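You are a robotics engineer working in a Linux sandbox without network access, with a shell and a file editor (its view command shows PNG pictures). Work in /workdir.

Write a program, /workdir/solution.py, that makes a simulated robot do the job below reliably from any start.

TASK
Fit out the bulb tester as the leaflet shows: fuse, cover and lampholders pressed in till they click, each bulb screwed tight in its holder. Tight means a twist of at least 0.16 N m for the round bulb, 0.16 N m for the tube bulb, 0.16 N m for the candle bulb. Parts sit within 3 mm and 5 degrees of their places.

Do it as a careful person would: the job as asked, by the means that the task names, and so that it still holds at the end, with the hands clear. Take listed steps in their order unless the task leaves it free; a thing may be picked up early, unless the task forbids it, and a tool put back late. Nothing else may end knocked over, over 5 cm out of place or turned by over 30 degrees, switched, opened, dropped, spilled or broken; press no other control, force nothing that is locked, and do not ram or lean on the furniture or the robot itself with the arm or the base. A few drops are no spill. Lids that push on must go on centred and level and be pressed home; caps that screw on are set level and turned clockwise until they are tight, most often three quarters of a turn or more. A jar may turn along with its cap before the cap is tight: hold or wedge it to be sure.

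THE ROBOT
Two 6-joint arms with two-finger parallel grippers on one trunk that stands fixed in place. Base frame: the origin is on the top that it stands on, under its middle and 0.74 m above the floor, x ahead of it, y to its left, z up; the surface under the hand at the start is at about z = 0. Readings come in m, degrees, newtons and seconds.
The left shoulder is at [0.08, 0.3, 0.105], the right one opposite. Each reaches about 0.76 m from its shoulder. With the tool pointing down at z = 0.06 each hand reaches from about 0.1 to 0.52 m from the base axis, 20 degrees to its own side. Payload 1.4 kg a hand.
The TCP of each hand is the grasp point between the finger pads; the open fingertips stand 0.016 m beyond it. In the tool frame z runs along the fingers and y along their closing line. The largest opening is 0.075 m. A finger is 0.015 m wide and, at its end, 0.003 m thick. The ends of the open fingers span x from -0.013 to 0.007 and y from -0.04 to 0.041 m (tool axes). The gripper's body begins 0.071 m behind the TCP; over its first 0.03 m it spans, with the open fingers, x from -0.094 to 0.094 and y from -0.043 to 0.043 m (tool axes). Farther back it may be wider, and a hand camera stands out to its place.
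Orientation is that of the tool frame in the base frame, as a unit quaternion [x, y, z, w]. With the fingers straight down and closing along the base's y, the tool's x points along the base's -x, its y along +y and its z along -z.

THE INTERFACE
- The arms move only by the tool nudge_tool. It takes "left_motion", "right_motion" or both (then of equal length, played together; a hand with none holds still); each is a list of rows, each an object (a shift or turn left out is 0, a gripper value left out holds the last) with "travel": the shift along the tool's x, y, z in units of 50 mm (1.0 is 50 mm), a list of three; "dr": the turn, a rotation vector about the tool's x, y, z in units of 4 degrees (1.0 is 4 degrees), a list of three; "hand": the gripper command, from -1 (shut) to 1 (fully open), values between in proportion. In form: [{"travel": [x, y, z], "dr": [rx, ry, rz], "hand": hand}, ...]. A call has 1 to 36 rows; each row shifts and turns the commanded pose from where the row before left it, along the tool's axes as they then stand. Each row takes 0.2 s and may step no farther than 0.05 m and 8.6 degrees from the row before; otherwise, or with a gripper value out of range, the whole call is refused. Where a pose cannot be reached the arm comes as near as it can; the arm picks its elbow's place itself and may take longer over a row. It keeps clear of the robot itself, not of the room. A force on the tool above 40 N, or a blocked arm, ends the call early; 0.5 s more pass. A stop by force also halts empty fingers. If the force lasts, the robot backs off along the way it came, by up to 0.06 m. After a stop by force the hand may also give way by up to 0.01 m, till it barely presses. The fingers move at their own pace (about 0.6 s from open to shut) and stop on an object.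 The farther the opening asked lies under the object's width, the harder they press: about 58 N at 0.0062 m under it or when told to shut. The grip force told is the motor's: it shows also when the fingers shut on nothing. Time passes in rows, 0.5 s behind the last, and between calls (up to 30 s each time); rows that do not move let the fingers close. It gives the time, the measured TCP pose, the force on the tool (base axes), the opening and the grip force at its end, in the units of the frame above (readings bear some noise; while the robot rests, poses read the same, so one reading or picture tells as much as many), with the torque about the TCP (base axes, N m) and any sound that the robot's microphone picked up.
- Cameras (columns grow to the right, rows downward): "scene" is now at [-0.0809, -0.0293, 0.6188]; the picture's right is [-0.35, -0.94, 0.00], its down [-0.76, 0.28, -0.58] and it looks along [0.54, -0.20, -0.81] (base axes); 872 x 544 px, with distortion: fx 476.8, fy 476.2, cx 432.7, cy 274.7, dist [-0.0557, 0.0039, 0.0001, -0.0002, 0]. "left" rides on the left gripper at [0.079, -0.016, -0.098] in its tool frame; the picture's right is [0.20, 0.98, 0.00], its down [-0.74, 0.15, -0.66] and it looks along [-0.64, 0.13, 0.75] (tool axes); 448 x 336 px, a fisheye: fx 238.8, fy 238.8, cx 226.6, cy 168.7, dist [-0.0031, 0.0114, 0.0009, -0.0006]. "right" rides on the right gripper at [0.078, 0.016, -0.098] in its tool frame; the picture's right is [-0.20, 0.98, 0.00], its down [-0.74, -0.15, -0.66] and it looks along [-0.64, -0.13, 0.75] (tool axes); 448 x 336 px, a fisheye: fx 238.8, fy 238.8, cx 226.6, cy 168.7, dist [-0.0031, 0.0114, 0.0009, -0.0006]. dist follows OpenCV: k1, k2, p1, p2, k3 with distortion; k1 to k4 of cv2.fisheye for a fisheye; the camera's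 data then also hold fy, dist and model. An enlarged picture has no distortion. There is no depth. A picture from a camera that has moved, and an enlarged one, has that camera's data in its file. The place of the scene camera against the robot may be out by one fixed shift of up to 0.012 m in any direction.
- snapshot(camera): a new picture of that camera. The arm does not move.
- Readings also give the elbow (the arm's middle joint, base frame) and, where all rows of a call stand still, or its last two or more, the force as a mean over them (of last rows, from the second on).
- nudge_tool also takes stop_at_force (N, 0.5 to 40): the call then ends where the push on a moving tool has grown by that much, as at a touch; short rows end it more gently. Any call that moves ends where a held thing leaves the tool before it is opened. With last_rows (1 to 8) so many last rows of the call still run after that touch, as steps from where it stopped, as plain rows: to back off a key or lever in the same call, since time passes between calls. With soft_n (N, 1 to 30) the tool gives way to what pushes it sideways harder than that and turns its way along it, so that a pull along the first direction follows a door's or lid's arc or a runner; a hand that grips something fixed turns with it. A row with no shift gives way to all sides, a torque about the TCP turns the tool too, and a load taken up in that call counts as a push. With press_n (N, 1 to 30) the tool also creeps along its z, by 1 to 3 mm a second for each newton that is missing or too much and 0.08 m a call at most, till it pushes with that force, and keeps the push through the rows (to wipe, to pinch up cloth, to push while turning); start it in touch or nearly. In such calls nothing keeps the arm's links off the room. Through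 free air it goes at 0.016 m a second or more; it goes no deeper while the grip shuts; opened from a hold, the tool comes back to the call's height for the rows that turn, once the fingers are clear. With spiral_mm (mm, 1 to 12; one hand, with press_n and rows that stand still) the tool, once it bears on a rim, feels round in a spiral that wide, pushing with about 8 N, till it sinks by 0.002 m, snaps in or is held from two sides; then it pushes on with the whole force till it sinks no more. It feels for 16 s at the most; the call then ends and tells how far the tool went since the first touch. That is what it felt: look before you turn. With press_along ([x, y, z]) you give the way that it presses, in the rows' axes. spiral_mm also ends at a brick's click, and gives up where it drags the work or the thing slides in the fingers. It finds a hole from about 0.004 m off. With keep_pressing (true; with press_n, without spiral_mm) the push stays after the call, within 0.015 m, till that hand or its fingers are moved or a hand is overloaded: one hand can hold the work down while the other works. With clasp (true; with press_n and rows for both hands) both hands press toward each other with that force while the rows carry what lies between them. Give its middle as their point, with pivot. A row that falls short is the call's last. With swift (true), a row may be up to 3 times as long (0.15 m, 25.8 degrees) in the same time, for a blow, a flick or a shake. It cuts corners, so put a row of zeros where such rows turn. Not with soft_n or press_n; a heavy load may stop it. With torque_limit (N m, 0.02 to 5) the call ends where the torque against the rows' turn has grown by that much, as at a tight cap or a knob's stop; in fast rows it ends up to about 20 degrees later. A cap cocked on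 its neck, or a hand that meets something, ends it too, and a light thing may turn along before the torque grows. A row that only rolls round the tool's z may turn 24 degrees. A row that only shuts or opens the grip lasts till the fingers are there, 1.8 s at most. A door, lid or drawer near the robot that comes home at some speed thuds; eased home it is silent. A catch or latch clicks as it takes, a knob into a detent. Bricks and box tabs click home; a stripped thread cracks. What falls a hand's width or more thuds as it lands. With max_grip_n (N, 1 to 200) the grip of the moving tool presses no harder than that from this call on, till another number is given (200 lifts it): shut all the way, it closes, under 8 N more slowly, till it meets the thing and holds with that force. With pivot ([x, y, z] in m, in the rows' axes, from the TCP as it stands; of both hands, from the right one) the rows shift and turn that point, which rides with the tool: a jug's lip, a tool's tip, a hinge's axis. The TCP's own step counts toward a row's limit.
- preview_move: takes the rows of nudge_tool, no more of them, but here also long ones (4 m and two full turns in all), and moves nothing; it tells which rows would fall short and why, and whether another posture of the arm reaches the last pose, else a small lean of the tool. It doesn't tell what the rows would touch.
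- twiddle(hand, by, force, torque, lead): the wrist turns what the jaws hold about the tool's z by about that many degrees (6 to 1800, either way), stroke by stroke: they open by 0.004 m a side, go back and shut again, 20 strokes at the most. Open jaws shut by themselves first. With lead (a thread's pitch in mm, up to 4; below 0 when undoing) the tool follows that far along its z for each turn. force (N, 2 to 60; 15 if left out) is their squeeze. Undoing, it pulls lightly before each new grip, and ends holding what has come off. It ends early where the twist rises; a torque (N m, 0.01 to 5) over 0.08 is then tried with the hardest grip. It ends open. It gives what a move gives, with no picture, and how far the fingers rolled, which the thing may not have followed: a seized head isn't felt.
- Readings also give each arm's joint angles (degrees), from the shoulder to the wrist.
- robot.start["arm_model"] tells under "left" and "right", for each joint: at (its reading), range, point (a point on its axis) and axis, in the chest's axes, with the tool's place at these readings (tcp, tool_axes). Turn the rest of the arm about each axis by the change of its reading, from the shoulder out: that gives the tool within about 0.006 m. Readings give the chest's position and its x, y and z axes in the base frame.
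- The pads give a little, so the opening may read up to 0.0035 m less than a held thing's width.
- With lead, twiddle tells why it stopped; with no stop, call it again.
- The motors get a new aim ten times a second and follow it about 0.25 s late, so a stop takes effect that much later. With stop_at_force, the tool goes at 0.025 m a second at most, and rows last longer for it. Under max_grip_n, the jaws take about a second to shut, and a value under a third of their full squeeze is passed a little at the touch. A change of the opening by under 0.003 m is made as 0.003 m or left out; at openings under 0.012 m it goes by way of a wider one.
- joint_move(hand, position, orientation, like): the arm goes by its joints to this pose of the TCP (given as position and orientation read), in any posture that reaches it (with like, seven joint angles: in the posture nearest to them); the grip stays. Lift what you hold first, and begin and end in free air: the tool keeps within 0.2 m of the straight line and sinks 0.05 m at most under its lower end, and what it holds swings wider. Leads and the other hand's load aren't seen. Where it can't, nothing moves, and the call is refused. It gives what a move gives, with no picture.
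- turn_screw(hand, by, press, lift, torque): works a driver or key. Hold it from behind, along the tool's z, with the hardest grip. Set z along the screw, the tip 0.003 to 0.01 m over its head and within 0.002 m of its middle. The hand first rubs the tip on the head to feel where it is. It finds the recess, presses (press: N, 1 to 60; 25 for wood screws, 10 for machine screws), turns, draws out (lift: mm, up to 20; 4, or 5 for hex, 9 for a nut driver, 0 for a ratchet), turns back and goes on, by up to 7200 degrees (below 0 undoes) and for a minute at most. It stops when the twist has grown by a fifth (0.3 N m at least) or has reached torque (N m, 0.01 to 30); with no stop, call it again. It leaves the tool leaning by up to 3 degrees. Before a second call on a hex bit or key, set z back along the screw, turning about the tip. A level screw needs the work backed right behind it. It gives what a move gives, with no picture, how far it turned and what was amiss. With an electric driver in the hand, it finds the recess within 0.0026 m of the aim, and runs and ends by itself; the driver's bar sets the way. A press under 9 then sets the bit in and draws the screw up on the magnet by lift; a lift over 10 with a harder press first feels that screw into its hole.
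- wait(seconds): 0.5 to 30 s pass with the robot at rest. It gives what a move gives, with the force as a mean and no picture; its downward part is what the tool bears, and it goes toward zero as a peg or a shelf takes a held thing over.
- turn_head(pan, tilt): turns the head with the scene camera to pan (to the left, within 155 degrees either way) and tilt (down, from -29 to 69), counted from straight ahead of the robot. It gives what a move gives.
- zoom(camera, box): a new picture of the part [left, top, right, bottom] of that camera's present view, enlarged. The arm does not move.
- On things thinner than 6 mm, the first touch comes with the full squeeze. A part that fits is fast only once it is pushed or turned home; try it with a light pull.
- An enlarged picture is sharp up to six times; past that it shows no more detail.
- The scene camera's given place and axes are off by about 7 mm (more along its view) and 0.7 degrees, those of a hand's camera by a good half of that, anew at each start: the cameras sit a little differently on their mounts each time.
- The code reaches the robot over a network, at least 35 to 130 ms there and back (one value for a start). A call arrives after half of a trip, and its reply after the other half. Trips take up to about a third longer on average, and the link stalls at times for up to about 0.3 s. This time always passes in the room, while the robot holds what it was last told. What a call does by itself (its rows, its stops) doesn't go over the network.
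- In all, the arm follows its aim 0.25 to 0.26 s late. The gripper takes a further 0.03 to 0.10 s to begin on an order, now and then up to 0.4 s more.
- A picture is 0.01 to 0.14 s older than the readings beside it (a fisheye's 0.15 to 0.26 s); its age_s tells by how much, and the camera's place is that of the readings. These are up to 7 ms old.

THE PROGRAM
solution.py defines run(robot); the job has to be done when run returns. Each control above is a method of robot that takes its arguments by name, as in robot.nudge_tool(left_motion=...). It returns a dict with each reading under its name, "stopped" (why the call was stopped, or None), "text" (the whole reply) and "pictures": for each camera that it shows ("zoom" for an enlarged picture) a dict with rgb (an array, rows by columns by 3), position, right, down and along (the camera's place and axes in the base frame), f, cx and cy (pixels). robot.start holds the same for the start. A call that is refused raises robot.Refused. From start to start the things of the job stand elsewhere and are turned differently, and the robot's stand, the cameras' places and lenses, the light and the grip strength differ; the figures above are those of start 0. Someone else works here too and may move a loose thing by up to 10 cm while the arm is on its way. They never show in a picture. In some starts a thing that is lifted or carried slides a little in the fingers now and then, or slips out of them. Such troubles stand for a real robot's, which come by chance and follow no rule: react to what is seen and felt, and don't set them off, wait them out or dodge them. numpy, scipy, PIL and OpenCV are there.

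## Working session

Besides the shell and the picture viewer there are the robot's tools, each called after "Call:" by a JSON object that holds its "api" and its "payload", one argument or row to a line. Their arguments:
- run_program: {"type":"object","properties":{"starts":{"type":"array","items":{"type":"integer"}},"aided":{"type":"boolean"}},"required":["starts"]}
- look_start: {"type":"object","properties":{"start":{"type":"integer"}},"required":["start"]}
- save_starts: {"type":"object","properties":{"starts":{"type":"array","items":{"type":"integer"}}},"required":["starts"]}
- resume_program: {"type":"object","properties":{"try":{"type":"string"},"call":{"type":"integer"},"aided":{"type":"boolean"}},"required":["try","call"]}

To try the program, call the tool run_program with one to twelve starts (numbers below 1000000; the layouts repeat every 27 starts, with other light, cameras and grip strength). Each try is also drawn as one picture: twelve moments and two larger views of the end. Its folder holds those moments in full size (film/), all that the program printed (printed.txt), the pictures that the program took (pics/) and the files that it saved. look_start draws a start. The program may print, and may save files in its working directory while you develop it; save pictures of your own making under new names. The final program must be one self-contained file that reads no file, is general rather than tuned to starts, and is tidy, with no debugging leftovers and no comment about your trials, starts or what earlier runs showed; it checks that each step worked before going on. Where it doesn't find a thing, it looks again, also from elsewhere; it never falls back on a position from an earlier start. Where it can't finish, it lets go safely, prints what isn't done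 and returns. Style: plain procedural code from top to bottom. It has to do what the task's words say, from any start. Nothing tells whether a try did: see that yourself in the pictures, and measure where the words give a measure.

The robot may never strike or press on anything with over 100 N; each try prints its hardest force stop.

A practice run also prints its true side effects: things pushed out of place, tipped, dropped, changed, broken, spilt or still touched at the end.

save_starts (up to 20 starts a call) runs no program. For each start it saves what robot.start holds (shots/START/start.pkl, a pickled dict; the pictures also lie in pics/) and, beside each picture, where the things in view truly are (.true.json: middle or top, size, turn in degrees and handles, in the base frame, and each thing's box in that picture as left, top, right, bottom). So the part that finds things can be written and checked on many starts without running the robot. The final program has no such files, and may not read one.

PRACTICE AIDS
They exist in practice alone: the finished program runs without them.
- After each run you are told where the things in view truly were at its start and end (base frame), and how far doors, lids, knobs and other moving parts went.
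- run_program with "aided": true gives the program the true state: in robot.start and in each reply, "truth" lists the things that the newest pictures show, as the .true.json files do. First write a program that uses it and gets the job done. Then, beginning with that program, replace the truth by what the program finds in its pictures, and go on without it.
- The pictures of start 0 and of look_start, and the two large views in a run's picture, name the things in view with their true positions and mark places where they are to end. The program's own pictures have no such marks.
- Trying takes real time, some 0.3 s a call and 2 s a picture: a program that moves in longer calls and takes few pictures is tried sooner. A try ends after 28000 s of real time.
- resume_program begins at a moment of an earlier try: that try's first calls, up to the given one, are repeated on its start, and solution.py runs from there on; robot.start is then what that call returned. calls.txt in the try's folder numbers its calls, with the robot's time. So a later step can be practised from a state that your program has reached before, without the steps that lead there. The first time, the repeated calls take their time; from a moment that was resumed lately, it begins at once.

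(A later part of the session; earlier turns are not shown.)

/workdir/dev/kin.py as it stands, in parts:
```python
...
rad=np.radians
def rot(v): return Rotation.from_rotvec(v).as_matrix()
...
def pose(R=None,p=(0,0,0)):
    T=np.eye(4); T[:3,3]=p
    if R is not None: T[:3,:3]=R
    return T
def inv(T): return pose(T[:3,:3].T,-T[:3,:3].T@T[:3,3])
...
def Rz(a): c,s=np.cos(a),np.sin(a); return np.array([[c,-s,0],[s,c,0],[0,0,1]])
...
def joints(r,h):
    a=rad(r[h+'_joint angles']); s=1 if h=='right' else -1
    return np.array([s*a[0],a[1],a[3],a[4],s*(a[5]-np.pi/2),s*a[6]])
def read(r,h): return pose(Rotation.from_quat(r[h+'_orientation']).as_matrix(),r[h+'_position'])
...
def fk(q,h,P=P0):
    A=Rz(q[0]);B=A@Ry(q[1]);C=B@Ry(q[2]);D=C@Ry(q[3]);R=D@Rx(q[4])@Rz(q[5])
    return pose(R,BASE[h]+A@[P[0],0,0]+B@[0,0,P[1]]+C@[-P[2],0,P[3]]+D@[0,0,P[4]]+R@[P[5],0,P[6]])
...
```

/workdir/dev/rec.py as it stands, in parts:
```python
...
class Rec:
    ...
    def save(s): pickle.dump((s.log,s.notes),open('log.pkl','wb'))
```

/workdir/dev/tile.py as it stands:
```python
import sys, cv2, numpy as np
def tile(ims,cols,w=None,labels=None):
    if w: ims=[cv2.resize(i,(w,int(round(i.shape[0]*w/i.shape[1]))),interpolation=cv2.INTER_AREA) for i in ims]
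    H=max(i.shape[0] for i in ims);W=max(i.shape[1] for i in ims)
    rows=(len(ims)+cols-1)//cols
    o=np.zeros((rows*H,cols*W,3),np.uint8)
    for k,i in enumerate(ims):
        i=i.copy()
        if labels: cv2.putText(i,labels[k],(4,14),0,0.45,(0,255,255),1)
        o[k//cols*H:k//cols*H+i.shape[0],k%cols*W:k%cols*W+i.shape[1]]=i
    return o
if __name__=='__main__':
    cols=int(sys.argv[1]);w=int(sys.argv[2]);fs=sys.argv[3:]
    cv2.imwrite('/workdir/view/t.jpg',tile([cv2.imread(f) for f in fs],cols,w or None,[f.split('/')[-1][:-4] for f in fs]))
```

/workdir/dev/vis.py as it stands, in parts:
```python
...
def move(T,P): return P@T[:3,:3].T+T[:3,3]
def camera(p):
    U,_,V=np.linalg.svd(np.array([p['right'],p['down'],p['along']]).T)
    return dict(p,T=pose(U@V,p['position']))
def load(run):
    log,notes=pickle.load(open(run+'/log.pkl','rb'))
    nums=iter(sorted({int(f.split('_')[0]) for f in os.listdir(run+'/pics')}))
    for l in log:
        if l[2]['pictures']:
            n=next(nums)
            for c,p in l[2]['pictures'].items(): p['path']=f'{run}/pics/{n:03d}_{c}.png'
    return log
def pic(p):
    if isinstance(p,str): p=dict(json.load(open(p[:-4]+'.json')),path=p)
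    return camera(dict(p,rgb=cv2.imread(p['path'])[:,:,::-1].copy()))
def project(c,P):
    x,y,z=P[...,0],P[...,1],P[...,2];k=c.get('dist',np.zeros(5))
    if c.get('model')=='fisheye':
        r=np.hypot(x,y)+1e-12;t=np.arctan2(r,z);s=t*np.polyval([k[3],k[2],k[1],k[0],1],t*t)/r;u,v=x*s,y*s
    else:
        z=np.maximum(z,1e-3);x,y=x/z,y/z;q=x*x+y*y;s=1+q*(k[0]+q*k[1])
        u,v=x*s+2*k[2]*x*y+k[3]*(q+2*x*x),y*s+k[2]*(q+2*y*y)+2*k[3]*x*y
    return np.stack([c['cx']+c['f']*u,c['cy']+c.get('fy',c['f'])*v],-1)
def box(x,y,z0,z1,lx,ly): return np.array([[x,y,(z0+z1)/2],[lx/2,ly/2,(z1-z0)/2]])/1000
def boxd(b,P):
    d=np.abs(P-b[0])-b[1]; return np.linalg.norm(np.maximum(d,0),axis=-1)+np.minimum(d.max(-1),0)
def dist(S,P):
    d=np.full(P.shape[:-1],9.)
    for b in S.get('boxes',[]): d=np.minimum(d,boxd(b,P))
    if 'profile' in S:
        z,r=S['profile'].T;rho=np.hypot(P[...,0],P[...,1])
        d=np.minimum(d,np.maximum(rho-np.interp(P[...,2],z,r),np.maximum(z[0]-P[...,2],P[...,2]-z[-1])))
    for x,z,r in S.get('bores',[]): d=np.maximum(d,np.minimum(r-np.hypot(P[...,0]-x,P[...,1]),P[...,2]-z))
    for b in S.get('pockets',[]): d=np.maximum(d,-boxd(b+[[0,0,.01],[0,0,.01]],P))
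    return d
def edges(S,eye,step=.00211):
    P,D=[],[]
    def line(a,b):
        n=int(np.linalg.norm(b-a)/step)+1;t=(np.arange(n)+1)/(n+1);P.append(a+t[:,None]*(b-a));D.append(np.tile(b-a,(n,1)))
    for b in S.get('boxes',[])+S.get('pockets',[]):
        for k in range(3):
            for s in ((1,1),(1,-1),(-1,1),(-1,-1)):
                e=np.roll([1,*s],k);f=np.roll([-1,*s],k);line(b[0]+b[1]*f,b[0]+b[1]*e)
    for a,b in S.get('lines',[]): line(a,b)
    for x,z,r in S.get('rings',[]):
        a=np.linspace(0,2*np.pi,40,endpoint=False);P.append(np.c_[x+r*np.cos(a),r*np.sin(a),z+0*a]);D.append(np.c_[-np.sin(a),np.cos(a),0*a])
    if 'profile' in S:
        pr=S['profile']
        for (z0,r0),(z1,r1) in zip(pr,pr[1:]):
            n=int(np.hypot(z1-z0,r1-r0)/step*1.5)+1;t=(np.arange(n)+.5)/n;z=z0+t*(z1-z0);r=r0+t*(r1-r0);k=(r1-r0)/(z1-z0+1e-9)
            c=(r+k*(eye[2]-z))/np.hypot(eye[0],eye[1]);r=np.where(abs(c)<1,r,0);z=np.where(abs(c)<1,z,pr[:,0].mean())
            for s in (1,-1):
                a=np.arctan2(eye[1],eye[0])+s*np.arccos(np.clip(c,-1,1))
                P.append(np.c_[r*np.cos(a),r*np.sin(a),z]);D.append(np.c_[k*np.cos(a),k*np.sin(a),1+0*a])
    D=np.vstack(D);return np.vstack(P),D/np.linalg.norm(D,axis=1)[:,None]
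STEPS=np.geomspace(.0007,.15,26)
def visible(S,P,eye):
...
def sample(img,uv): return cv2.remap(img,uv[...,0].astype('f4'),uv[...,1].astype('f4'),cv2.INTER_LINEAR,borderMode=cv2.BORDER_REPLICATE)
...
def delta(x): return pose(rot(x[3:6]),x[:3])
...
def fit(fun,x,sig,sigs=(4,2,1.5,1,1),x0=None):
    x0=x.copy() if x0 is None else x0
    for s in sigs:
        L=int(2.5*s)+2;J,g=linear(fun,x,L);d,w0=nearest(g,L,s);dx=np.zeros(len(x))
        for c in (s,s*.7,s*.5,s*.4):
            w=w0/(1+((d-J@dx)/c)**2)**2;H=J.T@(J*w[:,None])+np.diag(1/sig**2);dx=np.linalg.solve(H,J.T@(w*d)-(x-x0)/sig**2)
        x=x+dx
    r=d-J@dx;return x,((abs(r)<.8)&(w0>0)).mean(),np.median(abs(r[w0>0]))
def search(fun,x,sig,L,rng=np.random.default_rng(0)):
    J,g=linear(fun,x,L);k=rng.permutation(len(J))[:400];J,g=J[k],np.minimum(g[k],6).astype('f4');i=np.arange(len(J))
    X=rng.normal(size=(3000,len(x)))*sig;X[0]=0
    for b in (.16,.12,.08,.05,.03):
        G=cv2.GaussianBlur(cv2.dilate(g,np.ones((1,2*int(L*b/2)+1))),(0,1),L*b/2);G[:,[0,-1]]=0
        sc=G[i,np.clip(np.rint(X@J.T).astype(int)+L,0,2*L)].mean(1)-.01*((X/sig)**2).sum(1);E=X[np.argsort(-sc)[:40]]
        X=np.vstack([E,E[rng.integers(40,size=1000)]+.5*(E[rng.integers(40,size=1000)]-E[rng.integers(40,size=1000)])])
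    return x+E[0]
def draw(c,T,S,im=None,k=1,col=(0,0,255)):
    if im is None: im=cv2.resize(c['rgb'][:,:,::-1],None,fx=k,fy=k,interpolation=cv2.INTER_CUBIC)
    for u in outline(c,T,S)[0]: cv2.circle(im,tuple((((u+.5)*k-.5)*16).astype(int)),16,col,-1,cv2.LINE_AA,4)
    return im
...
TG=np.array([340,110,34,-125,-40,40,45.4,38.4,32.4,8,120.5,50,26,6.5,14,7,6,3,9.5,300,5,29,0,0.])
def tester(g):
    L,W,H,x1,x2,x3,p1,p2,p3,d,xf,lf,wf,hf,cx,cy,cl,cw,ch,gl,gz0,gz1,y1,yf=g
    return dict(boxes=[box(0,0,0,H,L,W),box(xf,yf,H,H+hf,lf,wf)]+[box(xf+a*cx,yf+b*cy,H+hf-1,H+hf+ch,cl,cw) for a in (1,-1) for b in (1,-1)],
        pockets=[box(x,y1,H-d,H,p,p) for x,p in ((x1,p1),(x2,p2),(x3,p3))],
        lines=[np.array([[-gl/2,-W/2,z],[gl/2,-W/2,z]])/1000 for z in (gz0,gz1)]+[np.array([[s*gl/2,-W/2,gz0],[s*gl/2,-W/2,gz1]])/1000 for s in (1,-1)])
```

View /workdir/view/t.jpg

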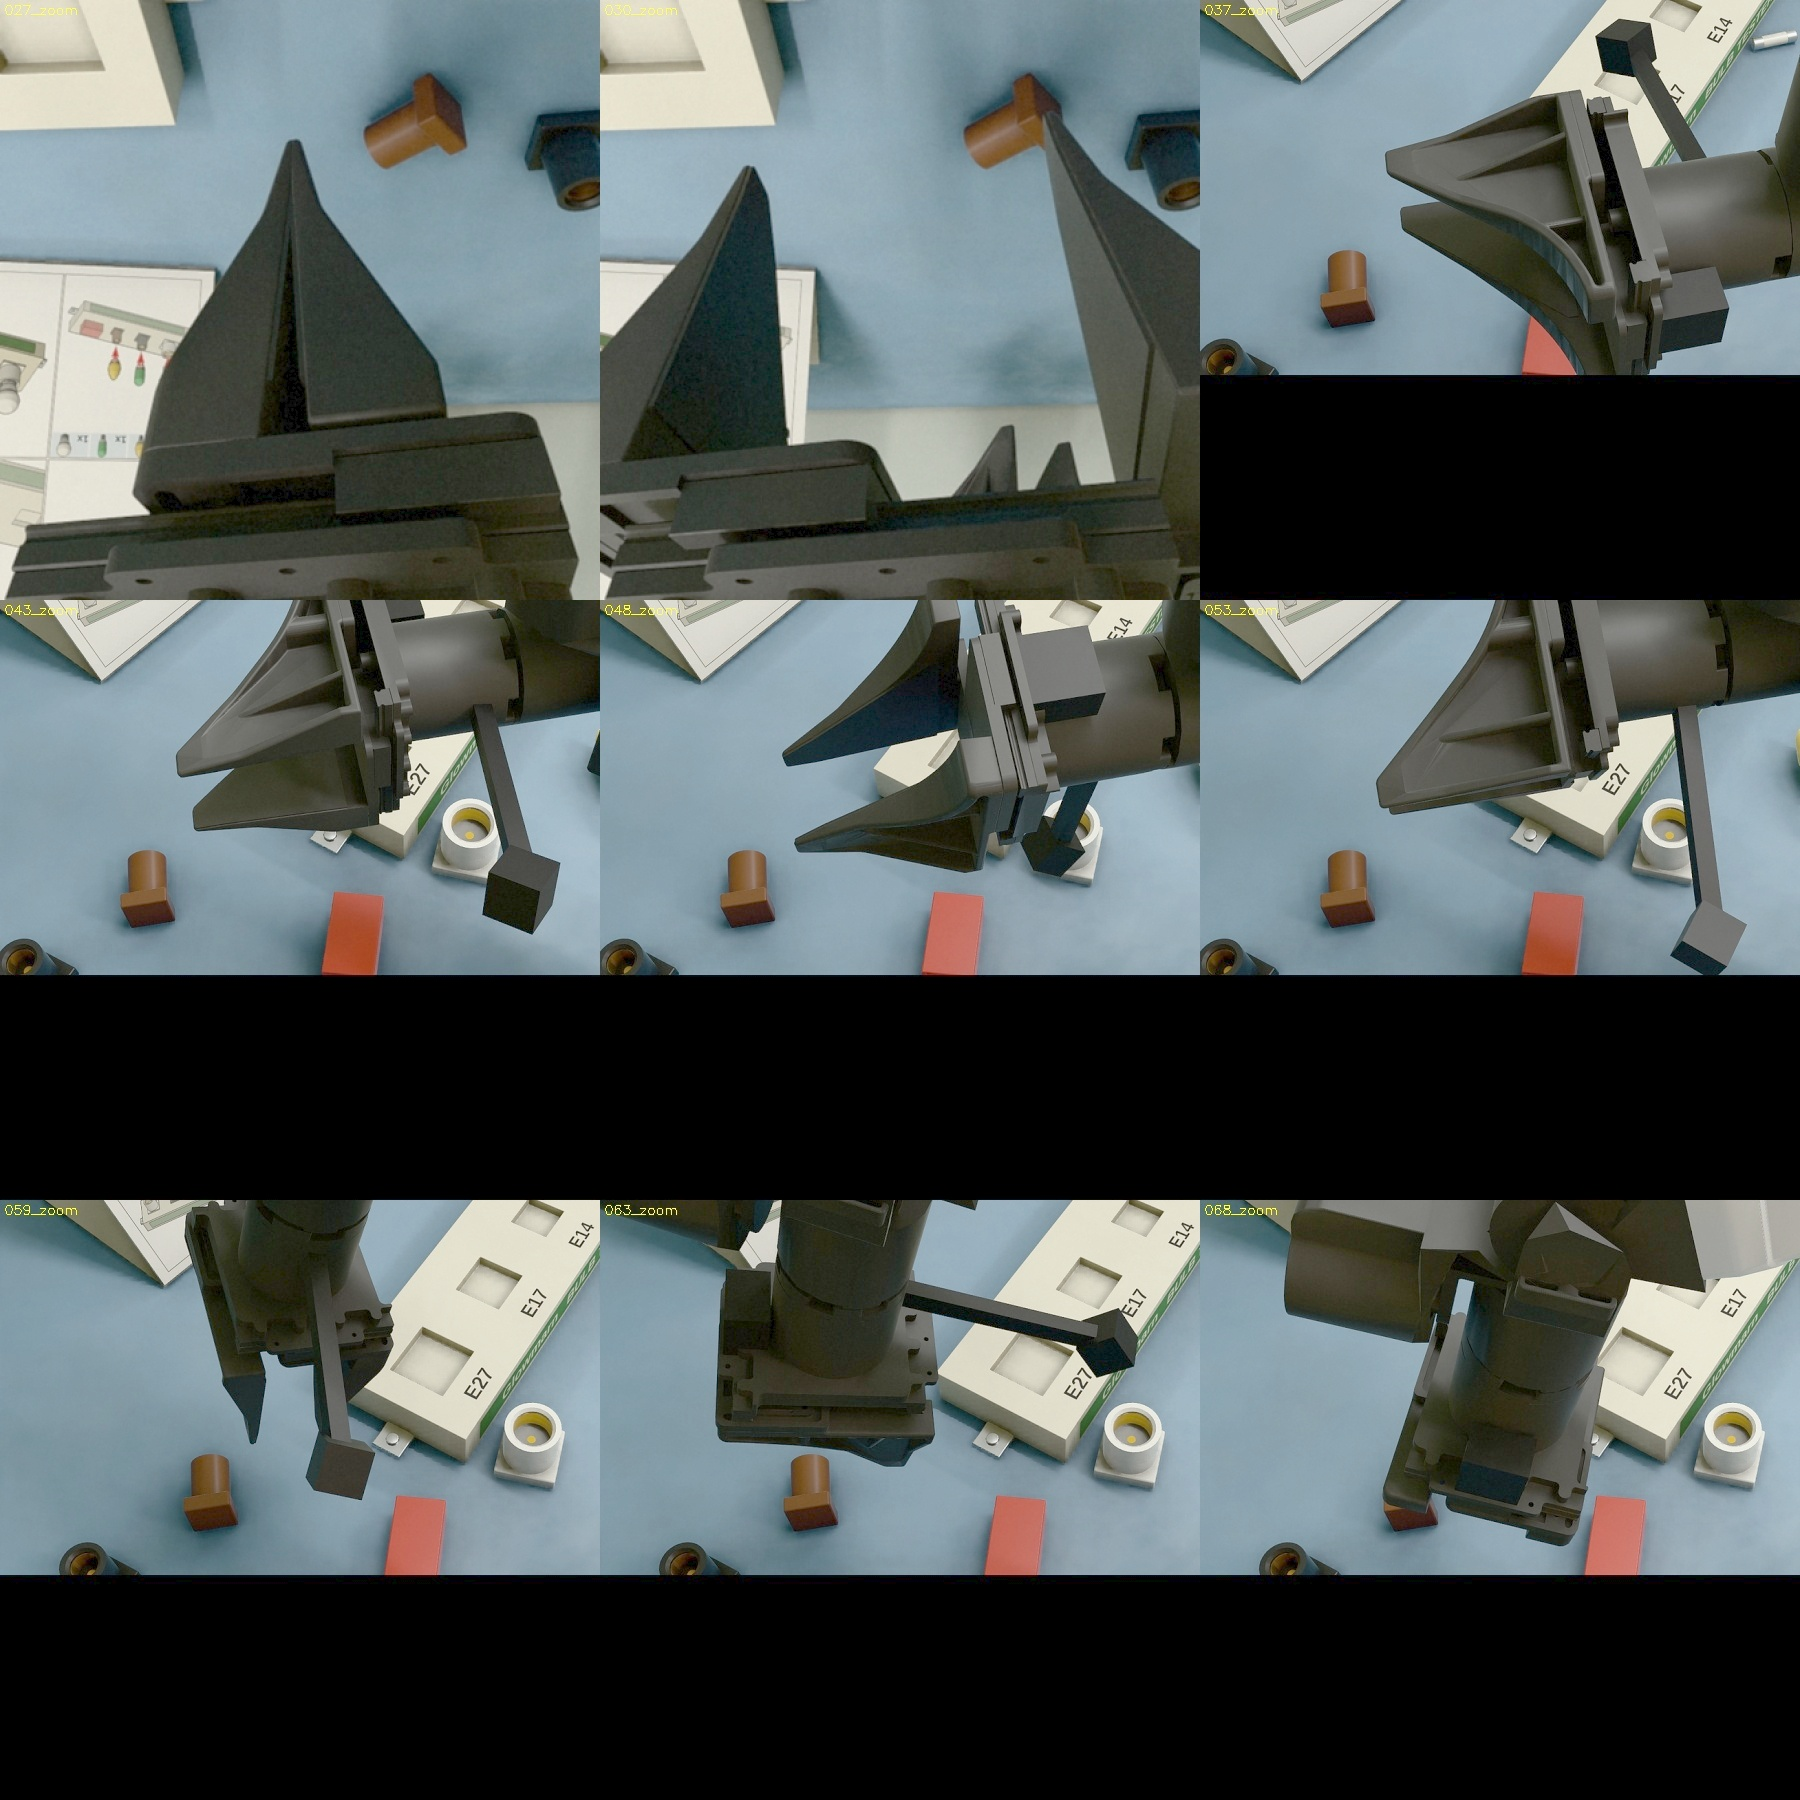

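```bash
cd /workdir/dev; sed -i 's/^TG=.*/TG=np.array([340,110,30,-125,-40,40,45.3,38.3,32.3,8,120,50,26,7,14,6.9,6,3,10,300,5,24,0,0.])/' vis.py; sed -i 's/^P0=.*/P0=np.array([.02,.2638,.0598,.24515,.0737,.044,.16615])/' kin.py
cat > g6.py <<'E'
from vis import *
from tile import tile
l6=load('../runs/006_start10');l7=load('../runs/007_start10');tr=[t for t in l7[0][2]['truth'] if t['name']!='leaflet']
Z={t['name']:(t,pic(l7[2+i][2]['pictures']['zoom'])) for i,t in enumerate(tr)}
C=[pic(l6[i][2]['pictures']['zoom']) for i in (3,4,5,6)]
mm=lambda a:np.array(a)/1000
def holder(w,r,ri,hb=10,ch=1.5): return dict(boxes=[box(0,0,0,hb,w,w)],profile=mm([[hb,r],[44,r]]),rings=mm([[0,hb,r],[0,44,r],[0,44,ri+ch]]),bores=mm([[0,30,ri]]))
SH={'white lampholder':holder(44,20,14),'fuse cover':dict(boxes=[box(0,0,0,28,58,34)]),'bulb block':dict(boxes=[box(0,0,0,24,190,56)]),'black lampholder':holder(37,15,9)}
def flat(x,y,a): return pose(Rz(a),[x,y,0])
TT={n:flat(*t['centre'][:2],rad(t['yaw'])) for n,(t,c) in Z.items()}
def adj(c,x):
    o=dict(c,f=c['f']*(1+x[6]),cx=c['cx']+x[7]*c['f'],cy=c['cy']+x[8]*c['f']);o['T']=pose(rot(x[3:6])@c['T'][:3,:3],c['T'][:3,3]+x[:3]);return o
def f(x,te=True):
    V=[(adj(Z[n][1],x),TT[n]@flat(*x[12+3*i:15+3*i]),S) for i,(n,S) in enumerate(SH.items())]
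    if te:V+=[(adj(c,x),flat(.392,-.192,rad(-45))@flat(*x[9:12]),tester(TG)) for c in C]
    return [(c,inv(c['T'])@T,S) for c,T,S in V]
if __name__=='__main__':
    x=np.zeros(24);x[2]=-.012
    from scipy.optimize import least_squares
    obs=[]
    for i in range(4):
        g=lambda y:[(c,T@flat(*y),S) for c,T,S in [f(x,False)[i]]]
        s=np.array([.01,.01,.01]);y=search(g,np.zeros(3),s,80);y=search(g,y,s*.3,25);y,a,b=fit(g,y,s,(4,3,2));print(y*1000,a,b);c,T,S=g(y)[0];obs.append(project(c,move(T,mm([0,0,20]))))
    def res(y):
        z=x.copy();z[:6]=y;return np.r_[np.concatenate([project(c,move(T,mm([0,0,20])))-o for (c,T,S),o in zip(f(z,False),obs)]),y*100]
    x[:6]=least_squares(res,x[:6]).x;print(x*1000)
    g=lambda y:f(np.r_[x[:9],y,x[12:]])[4:];y=search(g,np.zeros(3),s*.6,40);x[9:12]=y
    x,a,b=fit(f,x,np.r_[[.02]*6,.02,.005,.005,[.02]*3,[.0001,.0001,.002]*4],(6,5,4,3,2,2,1.5,1));print(x*1000,a,b);np.save('sc10.npy',x);print(flat(.392,-.192,rad(-45))@flat(*x[9:12])*1000)
    cv2.imwrite('../view/t.jpg',tile([draw(*v)[90:-90,200:-200] for v in f(x)[:4]],4))
E
python3 g6.py
```

```text
[-5.85 -3.6  -1.66] 0.3210332103321033 1.2952696464529438
[  3.45  -5.93 -16.2 ] 0.5254237288135594 0.3779866504170157
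[  0.3   -8.63 -10.13] 0.6205128205128205 0.3206728330233012
[  8.54  -4.08 -13.09] 0.3843137254901961 1.6522666988990018
[-2.95  6.57 -7.22 -2.94  1.53  9.64  0.    0.    0.    0.    0.    0.    0.    0.    0.    0.    0.    0.    0.    0.    0.    0.    0.    0.  ]
[ -2.69   5.22 -13.78  18.61 -10.02  19.72  -1.26 -24.41  -1.96 -10.41  -1.14  -3.27   0.26   0.09   0.82  -0.09  -0.12  -1.13   0.01   0.01  -1.59   0.18  -0.1   -0.67] 0.6389264772214704 0.30510395728179085
[[ 704.79  709.41    0.    383.84]
 [-709.41  704.79    0.   -185.44]
 [   0.      0.   1000.      0.  ]
 [   0.      0.      0.   1000.  ]]
```

View /workdir/view/t.jpg

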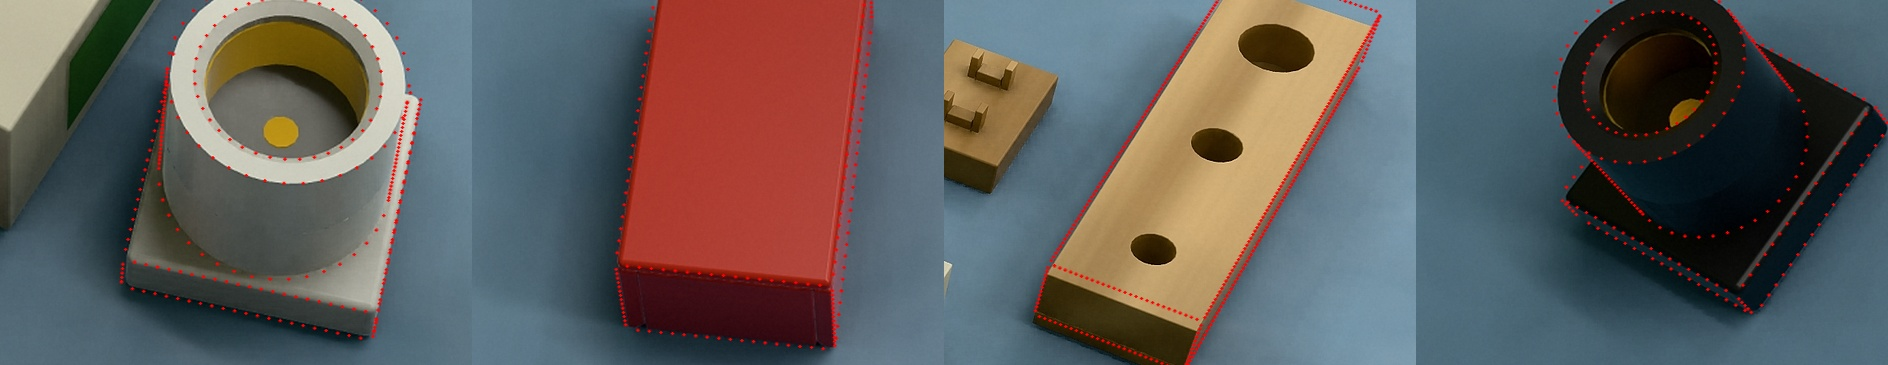

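```bash
cd /workdir/dev; cat > g7.py <<'E'
from vis import *
from scipy.optimize import least_squares
import itertools
def adj(c,x):
    o=dict(c,f=c['f']*(1+x[6]),fy=c.get('fy',c['f'])*(1+x[6]));o['T']=pose(rot(x[3:6])@c['T'][:3,:3],c['T'][:3,3]+x[:3]);return o
def truecam(s):
    c=pic(f'../shots/{s}/pics/000_scene.png');th=[t for t in json.load(open(f'../shots/{s}/pics/000_scene.true.json'))['things'] if t['tilt']==0 and 'box' in t]
    def res(x):
        k=adj(c,x);r=[]
        for t in th:
            u=project(k,move(inv(k['T'])@pose(Rz(rad(t['yaw'])),t['centre']),np.array(list(itertools.product((.5,-.5),repeat=3)))*t['size']));r+=list((np.r_[u.min(0),u.max(0)]-t['box'])*(.3 if t['name'] in('leaflet','cartridge fuse') else 1))
        return np.r_[r,x*20]
    r=least_squares(res,np.zeros(7),loss='soft_l1',f_scale=.5);return r.x,r.fun[:-7]
if __name__=='__main__':
    for s in (0,1,2,3,4,5,6,10): x,r=truecam(s);print(s,x*1000,r.std().round(2))
    print(r.reshape(-1,4))
E
python3 g7.py
cat > g8.py <<'E'
from g6 import *
import g6
G0=np.array([43.5,19.7,14,9,44, 57,33,28, 190,56,24, 36.5,15,9,9,44, 1000.])
def hol(w,r,ri,hb,H): return dict(boxes=[box(0,0,0,hb,w,w)],profile=mm([[hb,r],[H,r]]),rings=mm([[0,hb,r],[0,H,r],[0,H,ri+1.5]]),bores=mm([[0,30,ri]]))
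def F(x):
    g=G0+x[24:]*1000;S=[hol(*g[:5]),dict(boxes=[box(0,0,0,g[7],g[5],g[6])]),dict(boxes=[box(0,0,0,g[10],g[8],g[9])]),hol(*g[11:16])]+[tester(TG*g[16]/1000)]*4
    return [(c,T,s) for (c,T,_),s in zip(f(x),S)]
x=np.zeros(24+17);x[:6]=mm([-2.95,6.57,-7.22,-2.94,1.53,9.64])
g=lambda y:F(np.r_[x[:9],y[:3],x[12:-1],y[3]])[4:];y=search(g,np.zeros(4),np.array([.008]*4),60);y,a,b=fit(g,y,np.ones(4));x[9:12]=y[:3];x[-1]=y[3];print(y*1000,a,b)
x,a,b=fit(F,x,np.r_[[.02]*6,.02,.001,.001,[.02]*3,[.00002,.00002,.002]*4,[.001]*16,.01],(5,4,3,2,2,1.5,1));print(x[:24]*1000,G0+x[24:]*1000,a,b);np.save('sc10.npy',x);print(flat(.392,-.192,rad(-45))@flat(*x[9:12])*1000)
cv2.imwrite('../view/t.jpg',tile([draw(*v)[40:-60,200:-200] for v in F(x)[:4]],4))
E
python3 g8.py
```

```text
0 [-22.75 -23.67  -8.57  14.28 -25.24  18.2   12.78] 13.56
1 [-12.31 -28.39  19.03  73.01 -14.14  -0.66  -7.28] 2.83
2 [-49.08 -44.95  55.2   52.91 -29.97  21.75  77.46] 8.19
3 [-19.6  -18.11 -21.62  33.14 -45.42   2.96 -19.77] 4.01
4 [ 28.79 -25.35  -9.85  30.44  23.97  11.91 -56.64] 2.96
5 [-23.87   2.55 -31.15  -1.23 -58.9  -12.3   -9.63] 11.81
6 [14.91  4.38 16.74  5.55 22.69 -5.37 -8.18] 2.66
10 [-10.58 -32.04 -12.81  59.2  -22.57   9.24 -39.63] 3.11
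[[-0.99 -2.29 -0.46  0.01]
 [-0.26 -1.84  7.94  2.05]
 [ 0.84  1.02  0.25 -0.41]
 [-2.94 -1.03  6.67  1.96]
 [-3.01  1.36  8.73 -0.05]
 [-1.41 -3.05  0.12  2.65]]
[-9.33 -0.09 -0.09  8.74] 0.6891207153502236 0.3371285537048452
[-9.52  2.97 -7.65  2.71 -7.32  9.38  4.21  1.03 -0.36 -9.23  0.09  0.65  0.01 -0.    1.4   0.   -0.01 -2.61 -0.   -0.   -0.06 -0.    0.   -0.62] [  44.04   19.73   14.36    9.07   42.97   57.     34.03   26.43  190.49   55.83   23.4    36.53   14.76    9.46    9.97   43.01 1009.63] 0.8274465691788526 0.2121935886300571
[[ 707.57  706.64    0.    385.53]
 [-706.64  707.57    0.   -185.41]
 [   0.      0.   1000.      0.  ]
 [   0.      0.      0.   1000.  ]]
```

View /workdir/view/t.jpg

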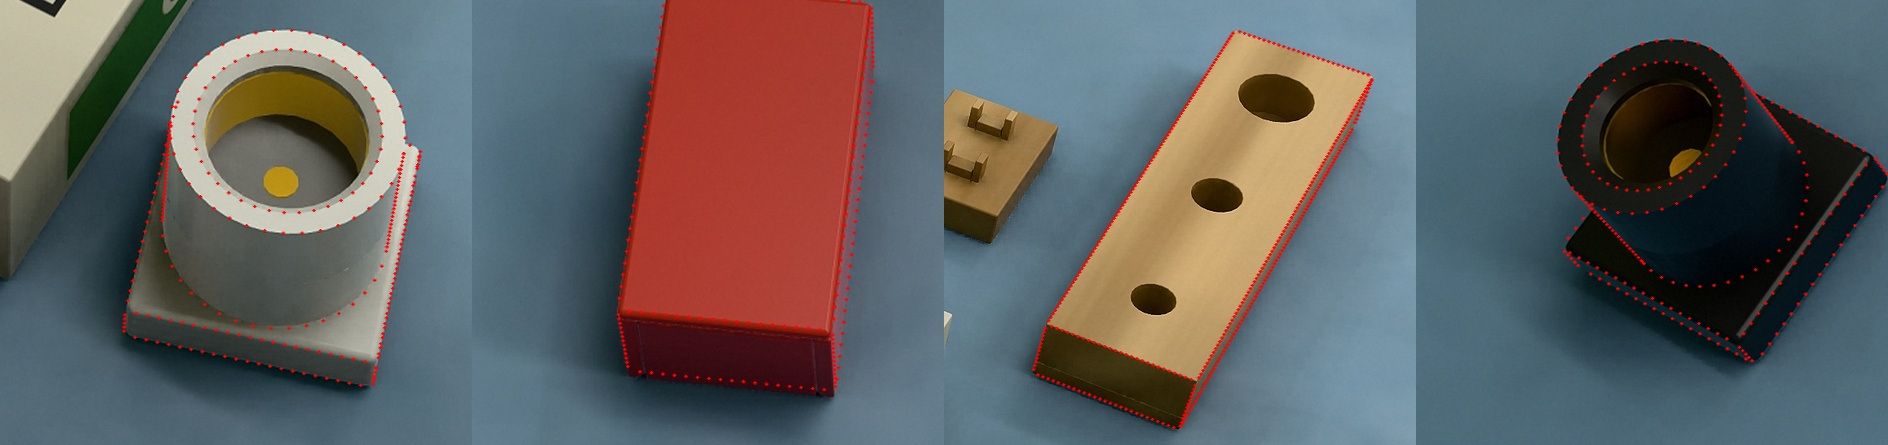

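```bash
cd /workdir/dev; python3 - <<'E'
s=open('vis.py').read()
s=s.replace("""line(b[0]+b[1]*f,b[0]+b[1]*e)
""","""rho=S.get('round',0);line(b[0]+(b[1]-rho)*f,b[0]+(b[1]-rho)*e)
                if rho:
                    n=np.cross(D[-1],eye-P[-1]);n*=(np.sign(n@(e+f))/np.linalg.norm(n,axis=1))[:,None]
                    P[-1]=P[-1]+rho*n*(n*(e+f)>=0).all(1)[:,None]
""")
s=s.replace("d=np.minimum(d,boxd(b,P))","d=np.minimum(d,boxd(b-[[0],[S.get('round',0)]],P)-S.get('round',0))").replace("STEPS=np.geomspace(.0007,.15,26)","STEPS=np.r_[0,np.geomspace(.0007,.15,26)]")
open('vis.py','w').write(s)
s=open('g8.py').read()
s=s.replace("return dict(boxes","return dict(round=.001,boxes").replace("dict(boxes=[box(0,0,0,g[7]","dict(round=.001,boxes=[box(0,0,0,g[7]").replace("[.00002,.00002,.002]*4,[.001]*16,.01]","[.0002,.0002,.003]*4,[.001]*16,1e-7]").replace(";x[-1]=y[3]",";x[6]=y[3]*.5").replace(".02,.001,.001",".02,.0005,.0005").replace("(5,4,3,2,2,1.5,1)","(6,6,5,4,3,2,2,1.5,1)")
open('g8.py','w').write(s)
E
python3 g8.py; cat > g9.py <<'E'
from g6 import *
x=np.load('sc10.npy');ims=[]
for n in ('round bulb','candle bulb','tube bulb','brown lampholder'):
    t,c=Z[n];c=adj(c,x);a=rad(t['yaw']);print(n,t)
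    # axis by scanning
    g=np.mgrid[-60:60:.5,-60:60:.5].transpose(1,2,0)/1000;P=np.dstack([g,0*g[...,0]])+t['centre'];im=sample(c['rgb'],project(c,move(inv(c['T']),P)));ims.append(im[::-1,::-1,::-1])
cv2.imwrite('../view/t2.jpg',tile(ims,4))
E
python3 g9.py
```

```text
[-9.33 -0.09 -0.09  8.74] 0.6891207153502236 0.3371285537048452
[-10.78   4.37  -4.86   3.13  -5.97   8.28  15.69  -0.38   0.03 -10.61  -0.84  -1.63   0.09   0.5    1.66  -0.32   0.56  -5.35  -0.18   0.31  -1.22   1.16  -0.71   1.59] [  43.74   19.58   14.25   10.55   43.19   58.12   32.18   26.98  188.88   55.61   19.57   36.93   14.69    9.42    9.31   42.65 1000.  ] 0.7853956327776473 0.2641005953227372
[[ 705.96  708.25    0.    383.91]
 [-708.25  705.96    0.   -185.09]
 [   0.      0.   1000.      0.  ]
 [   0.      0.      0.   1000.  ]]
round bulb {'name': 'round bulb', 'centre': [0.36, -0.391, 0.019], 'size': [0.047, 0.047, 0.08], 'yaw': -123.0, 'tilt': 79, 'foot_top_z': [-0.016, 0.055]}
candle bulb {'name': 'candle bulb', 'centre': [0.234, -0.284, 0.017], 'size': [0.037, 0.037, 0.099], 'yaw': -103.0, 'tilt': 82, 'foot_top_z': [-0.012, 0.046]}
tube bulb {'name': 'tube bulb', 'centre': [0.539, -0.235, 0.014], 'size': [0.029, 0.029, 0.092], 'yaw': 54.0, 'tilt': 90, 'foot_top_z': [-0.004, 0.032]}
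brown lampholder {'name': 'brown lampholder', 'centre': [0.239, 0.077, 0.015], 'size': [0.031, 0.031, 0.044], 'yaw': -4.0, 'tilt': 94, 'foot_top_z': [-0.002, 0.032]}
```

View /workdir/view/t2.jpg

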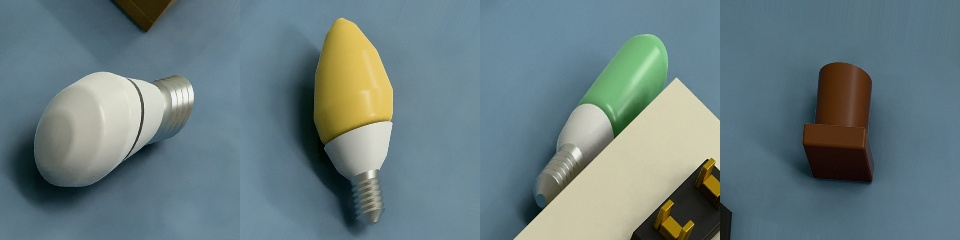

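```bash
cd /workdir/dev; cat > f1.py <<'E'
from vis import *
from tile import tile
l7=load('../runs/007_start10');V=[]
for i,l in enumerate(l7):
    if l[0]=='zoom' and l[1]['camera']=='right':
        c=pic(l[2]['pictures']['zoom']);r=l7[i-2][2];V.append((c,r['right_gripper_width']))
M=pose(np.array([[-201.79,-738.63,-643.2],[979.43,-152.35,-132.33],[-.25,-656.67,754.18]])/1000,[.07885,.01556,-.09856])
def ray(c,u): return M[:3,:3]@[(u[0]*448/600-c['cx'])/c['f'],(u[1]*448/600-c['cy'])/c['f'],1]
if __name__=='__main__':
  print([w for c,w in V])
  c=V[0][0]
  for n,a,b,s in [('tipL',(152,166),(292,141),-1),('kinkL',(105,232),(266,210),-1),('inbaseL',(52,405),(262,385),-1),('tipR',(445,114),(295,141),1),('kinkR',(507,176),(322,206),1),('inbaseR',(578,385),(310,420),1)]:
    A=np.array([ray(c,a),-ray(c,b)]).T;t=np.linalg.lstsq(A,[0,s*.0375,0],rcond=None);print(n,(M[:3,3]+ray(c,b)*t[0][1])*1000,np.sqrt(t[1])*1000)
  d=ray(c,(169,196));print((M[:3,3]+d*(-.0375-M[1,3])/d[1])*1000);d=ray(c,(152,166));print((M[:3,3]+d*(-.0375-M[1,3])/d[1])*1000)
  from g6 import adj
  x=np.load('sc10.npy');x[:9]=np.array([-9.52,2.97,-7.65,2.71,-7.32,9.38,4.21,1.03,-.36])/1000
  ims=[]
  for i,l in enumerate(l7):
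    if l[0]=='zoom' and l7[i-2][0]=='wait' and len(ims)<3:
        c=adj(pic(l[2]['pictures']['zoom']),x);q=joints(l7[i-2][2],'right')+rad([.51,.03,.93,-3.17,2.87,2.67])
        T=pose(None,[-.006,0,0])@fk(q,'right')@delta(np.r_[.00495,.00665,-.00927,rad([.22,-.63,2.65])])
        g=np.mgrid[-110:110:.4,-190:30:.4].transpose(1,2,0)/1000
        P=np.dstack([g[...,0],0*g[...,0]+(.02 if (inv(T)@c['T'])[1,3]>0 else -.02),g[...,1]]) if len(ims)<2 else np.dstack([0*g[...,0]-.04,g[...,0],g[...,1]])
        im=(255*(sample(c['rgb'],project(c,move(inv(c['T'])@T,P)))/255)**.6).astype('u1')[...,::-1].copy()
        for k in range(-100,101,20):cv2.line(im,(0,int((k+110)/.4)),(550,int((k+110)/.4)),(0,255,255),1);cv2.putText(im,str(k),(0,int((k+110)/.4)-2),0,.4,(0,0,255))
        for k in range(-180,21,20):cv2.line(im,(int((k+190)/.4),0),(int((k+190)/.4),550),(0,255,255),1);cv2.putText(im,str(k),(int((k+190)/.4),10),0,.4,(0,0,255))
        ims.append(im)
  cv2.imwrite('../view/t.jpg',tile(ims,3))
E
python3 f1.py
```

```text
[0.075, 0.049, 0.023, 0.0, 0.075]
tipL [ 1.43 -3.74 21.8 ] [0.17]
kinkL [ 2.07 -8.93 -4.55] [0.79]
inbaseL [ -0.11  -7.92 -46.59] [0.74]
tipR [ 1.19 -3.02 21.94] [0.22]
kinkR [ 3.85  3.72 -8.33] [0.18]
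inbaseR [  3.94   0.86 -55.99] [0.82]
[ -4.49 -37.5   15.32]
[  6.39 -37.5   13.8 ]
```

View /workdir/view/t.jpg

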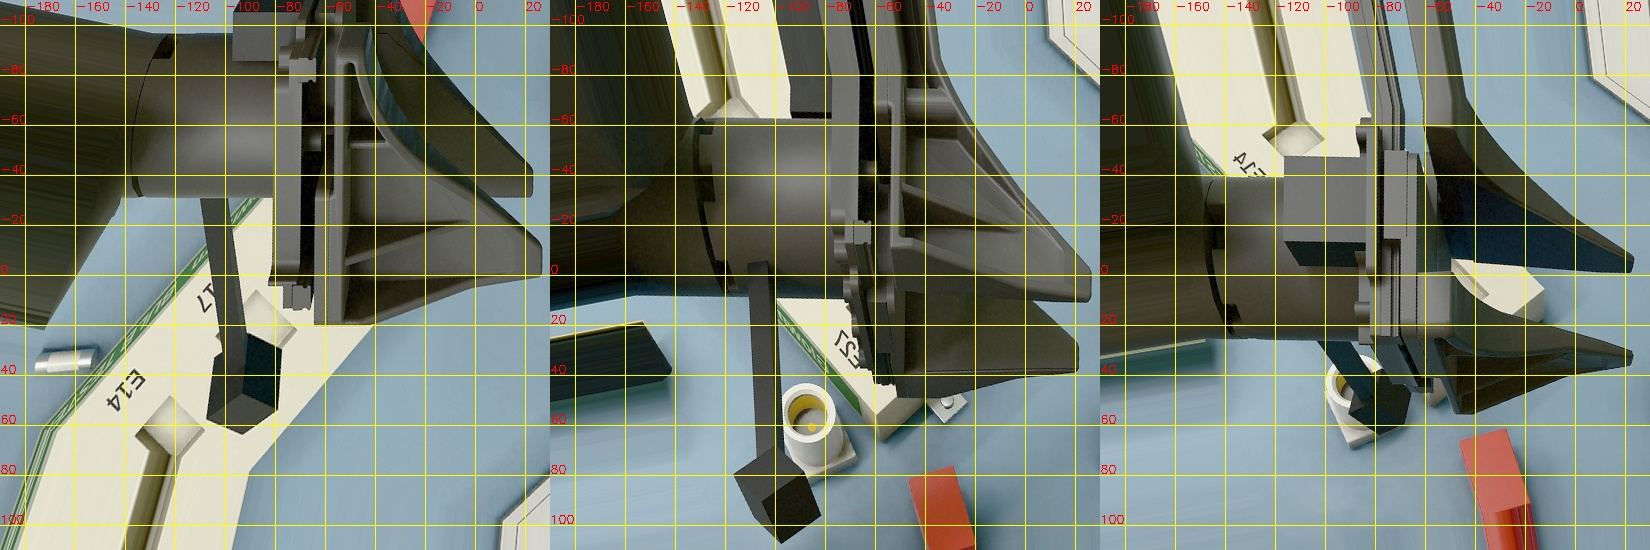

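```bash
cd /workdir/dev; cat > f2.py <<'E'
from f1 import *
mm=lambda a:np.array(a)/1000
FG=np.array([1.3,1.5, 2,6.3,-12, 2,22,-44, -9,.0, -45,2.5,-28.])
def fingers(g,w):
    L=[]
    for s in (1,-1):
        B0,B1,B2,C0,C1=[mm(p)*[1,s,1]+[0,s*w/2,0] for p in ([g[0],g[1],15],g[2:5],g[5:8],[g[8],0,16],g[10:13])];A0=mm([g[0]-1,0,16])+[0,s*w/2,0]
        L+=[(B0,B1),(B1,B2)]+([(A0,C0),(C0,C1)] if w>.045 else [])
    return dict(lines=L)
def intr(c): return dict(c,f=c['f']*1.0085,cx=c['cx']+.0016*c['f'],cy=c['cy']+.0055*c['f'])
f=lambda x:[(intr(c),inv(M)@delta(x),fingers(FG+(x[6:]*1000 if len(x)>6 else 0),w)) for c,w in V]
x=mm([0,-3.4,6,0,0,0]);sig=np.r_[[.005]*3,[.002]*3]
x,a,b=fit(f,x,sig);print(x*1000,a,b)
x,a,b=fit(f,np.r_[x,FG*0],np.r_[sig,[.001]*13],(6,5,4,3,2,1.5,1,1));print(x[:6]*1000,FG+x[6:]*1000,a,b);g=FG+x[6:]*1000
ims=[draw(*v) for v in f(x)[:4]];X={'left':[],'right':[]}
for s in range(27):
    if s==16:continue
    st=pickle.load(open(f'../shots/{s}/start.pkl','rb'))
    for h in X:
        c=camera(st['pictures'][h]);Mh=inv(read(st,h))@c['T'];k=lambda x:[(dict(c,cx=c['cx']-.5,cy=c['cy']-.5),inv(Mh)@delta(x),fingers(g,.075))]
        y=search(k,np.zeros(6),np.r_[[.003]*3,[.003]*3],16);y,a,b=fit(k,y,sig,(2,1.5,1,1));X[h].append(np.r_[y*1000,a,Mh[:3,3]*1000,c['f'],st['pictures']['scene']['f']])
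for h in X: A=np.array(X[h]);print(h,np.median(A,0),'\n',A.std(0),'\n',A.min(0),'\n',A.max(0))
print(X['right'][10])
cv2.imwrite('../view/t.jpg',tile(ims,4))
E
python3 f2.py
```

```text
[ 0.62 -3.29  6.38 -0.09  0.13 -0.23] 0.20867768595041322 1.3347496703880393
[-1.33 -3.83  7.79  1.06  0.21 -1.38] [  2.27   3.     2.53   7.5  -11.37   2.44  21.24 -44.32 -10.21   0.   -45.81   1.3  -27.37] 0.8223140495867769 0.08898443084534113
left [  3.02  -0.96  -1.16  -0.12  -0.5   -0.19   0.99  78.27 -16.68 -98.45 238.8  439.7 ] 
 [ 3.37  2.04  4.28  1.73  0.93  1.53  0.05  0.19  0.18  0.17  0.   30.87] 
 [ -2.76  -5.1  -13.31  -3.92  -3.52  -4.36   0.83  77.69 -17.04 -98.71 238.8  375.7 ] 
 [ 10.71   2.94   8.33   3.83   0.82   3.33   1.    78.59 -16.39 -98.02 238.8  484.6 ]
right [  4.27  -1.23  -0.92   0.72  -0.38  -0.25   0.95  78.86  15.63 -98.59 238.8  439.7 ] 
 [ 2.92  2.71  4.48  0.92  1.43  1.56  0.03  0.15  0.19  0.16  0.   30.87] 
 [ -1.15  -6.3  -11.98  -0.63  -3.91  -1.8    0.86  78.56  15.25 -98.93 238.8  375.7 ] 
 [ 10.86   5.07   5.65   3.38   5.66   6.42   1.    79.12  15.95 -98.2  238.8  484.6 ]
[ -1.15  -3.76   5.65   1.13  -0.56  -1.6    0.93  78.74  15.29 -98.51 238.8  445.7 ]
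```

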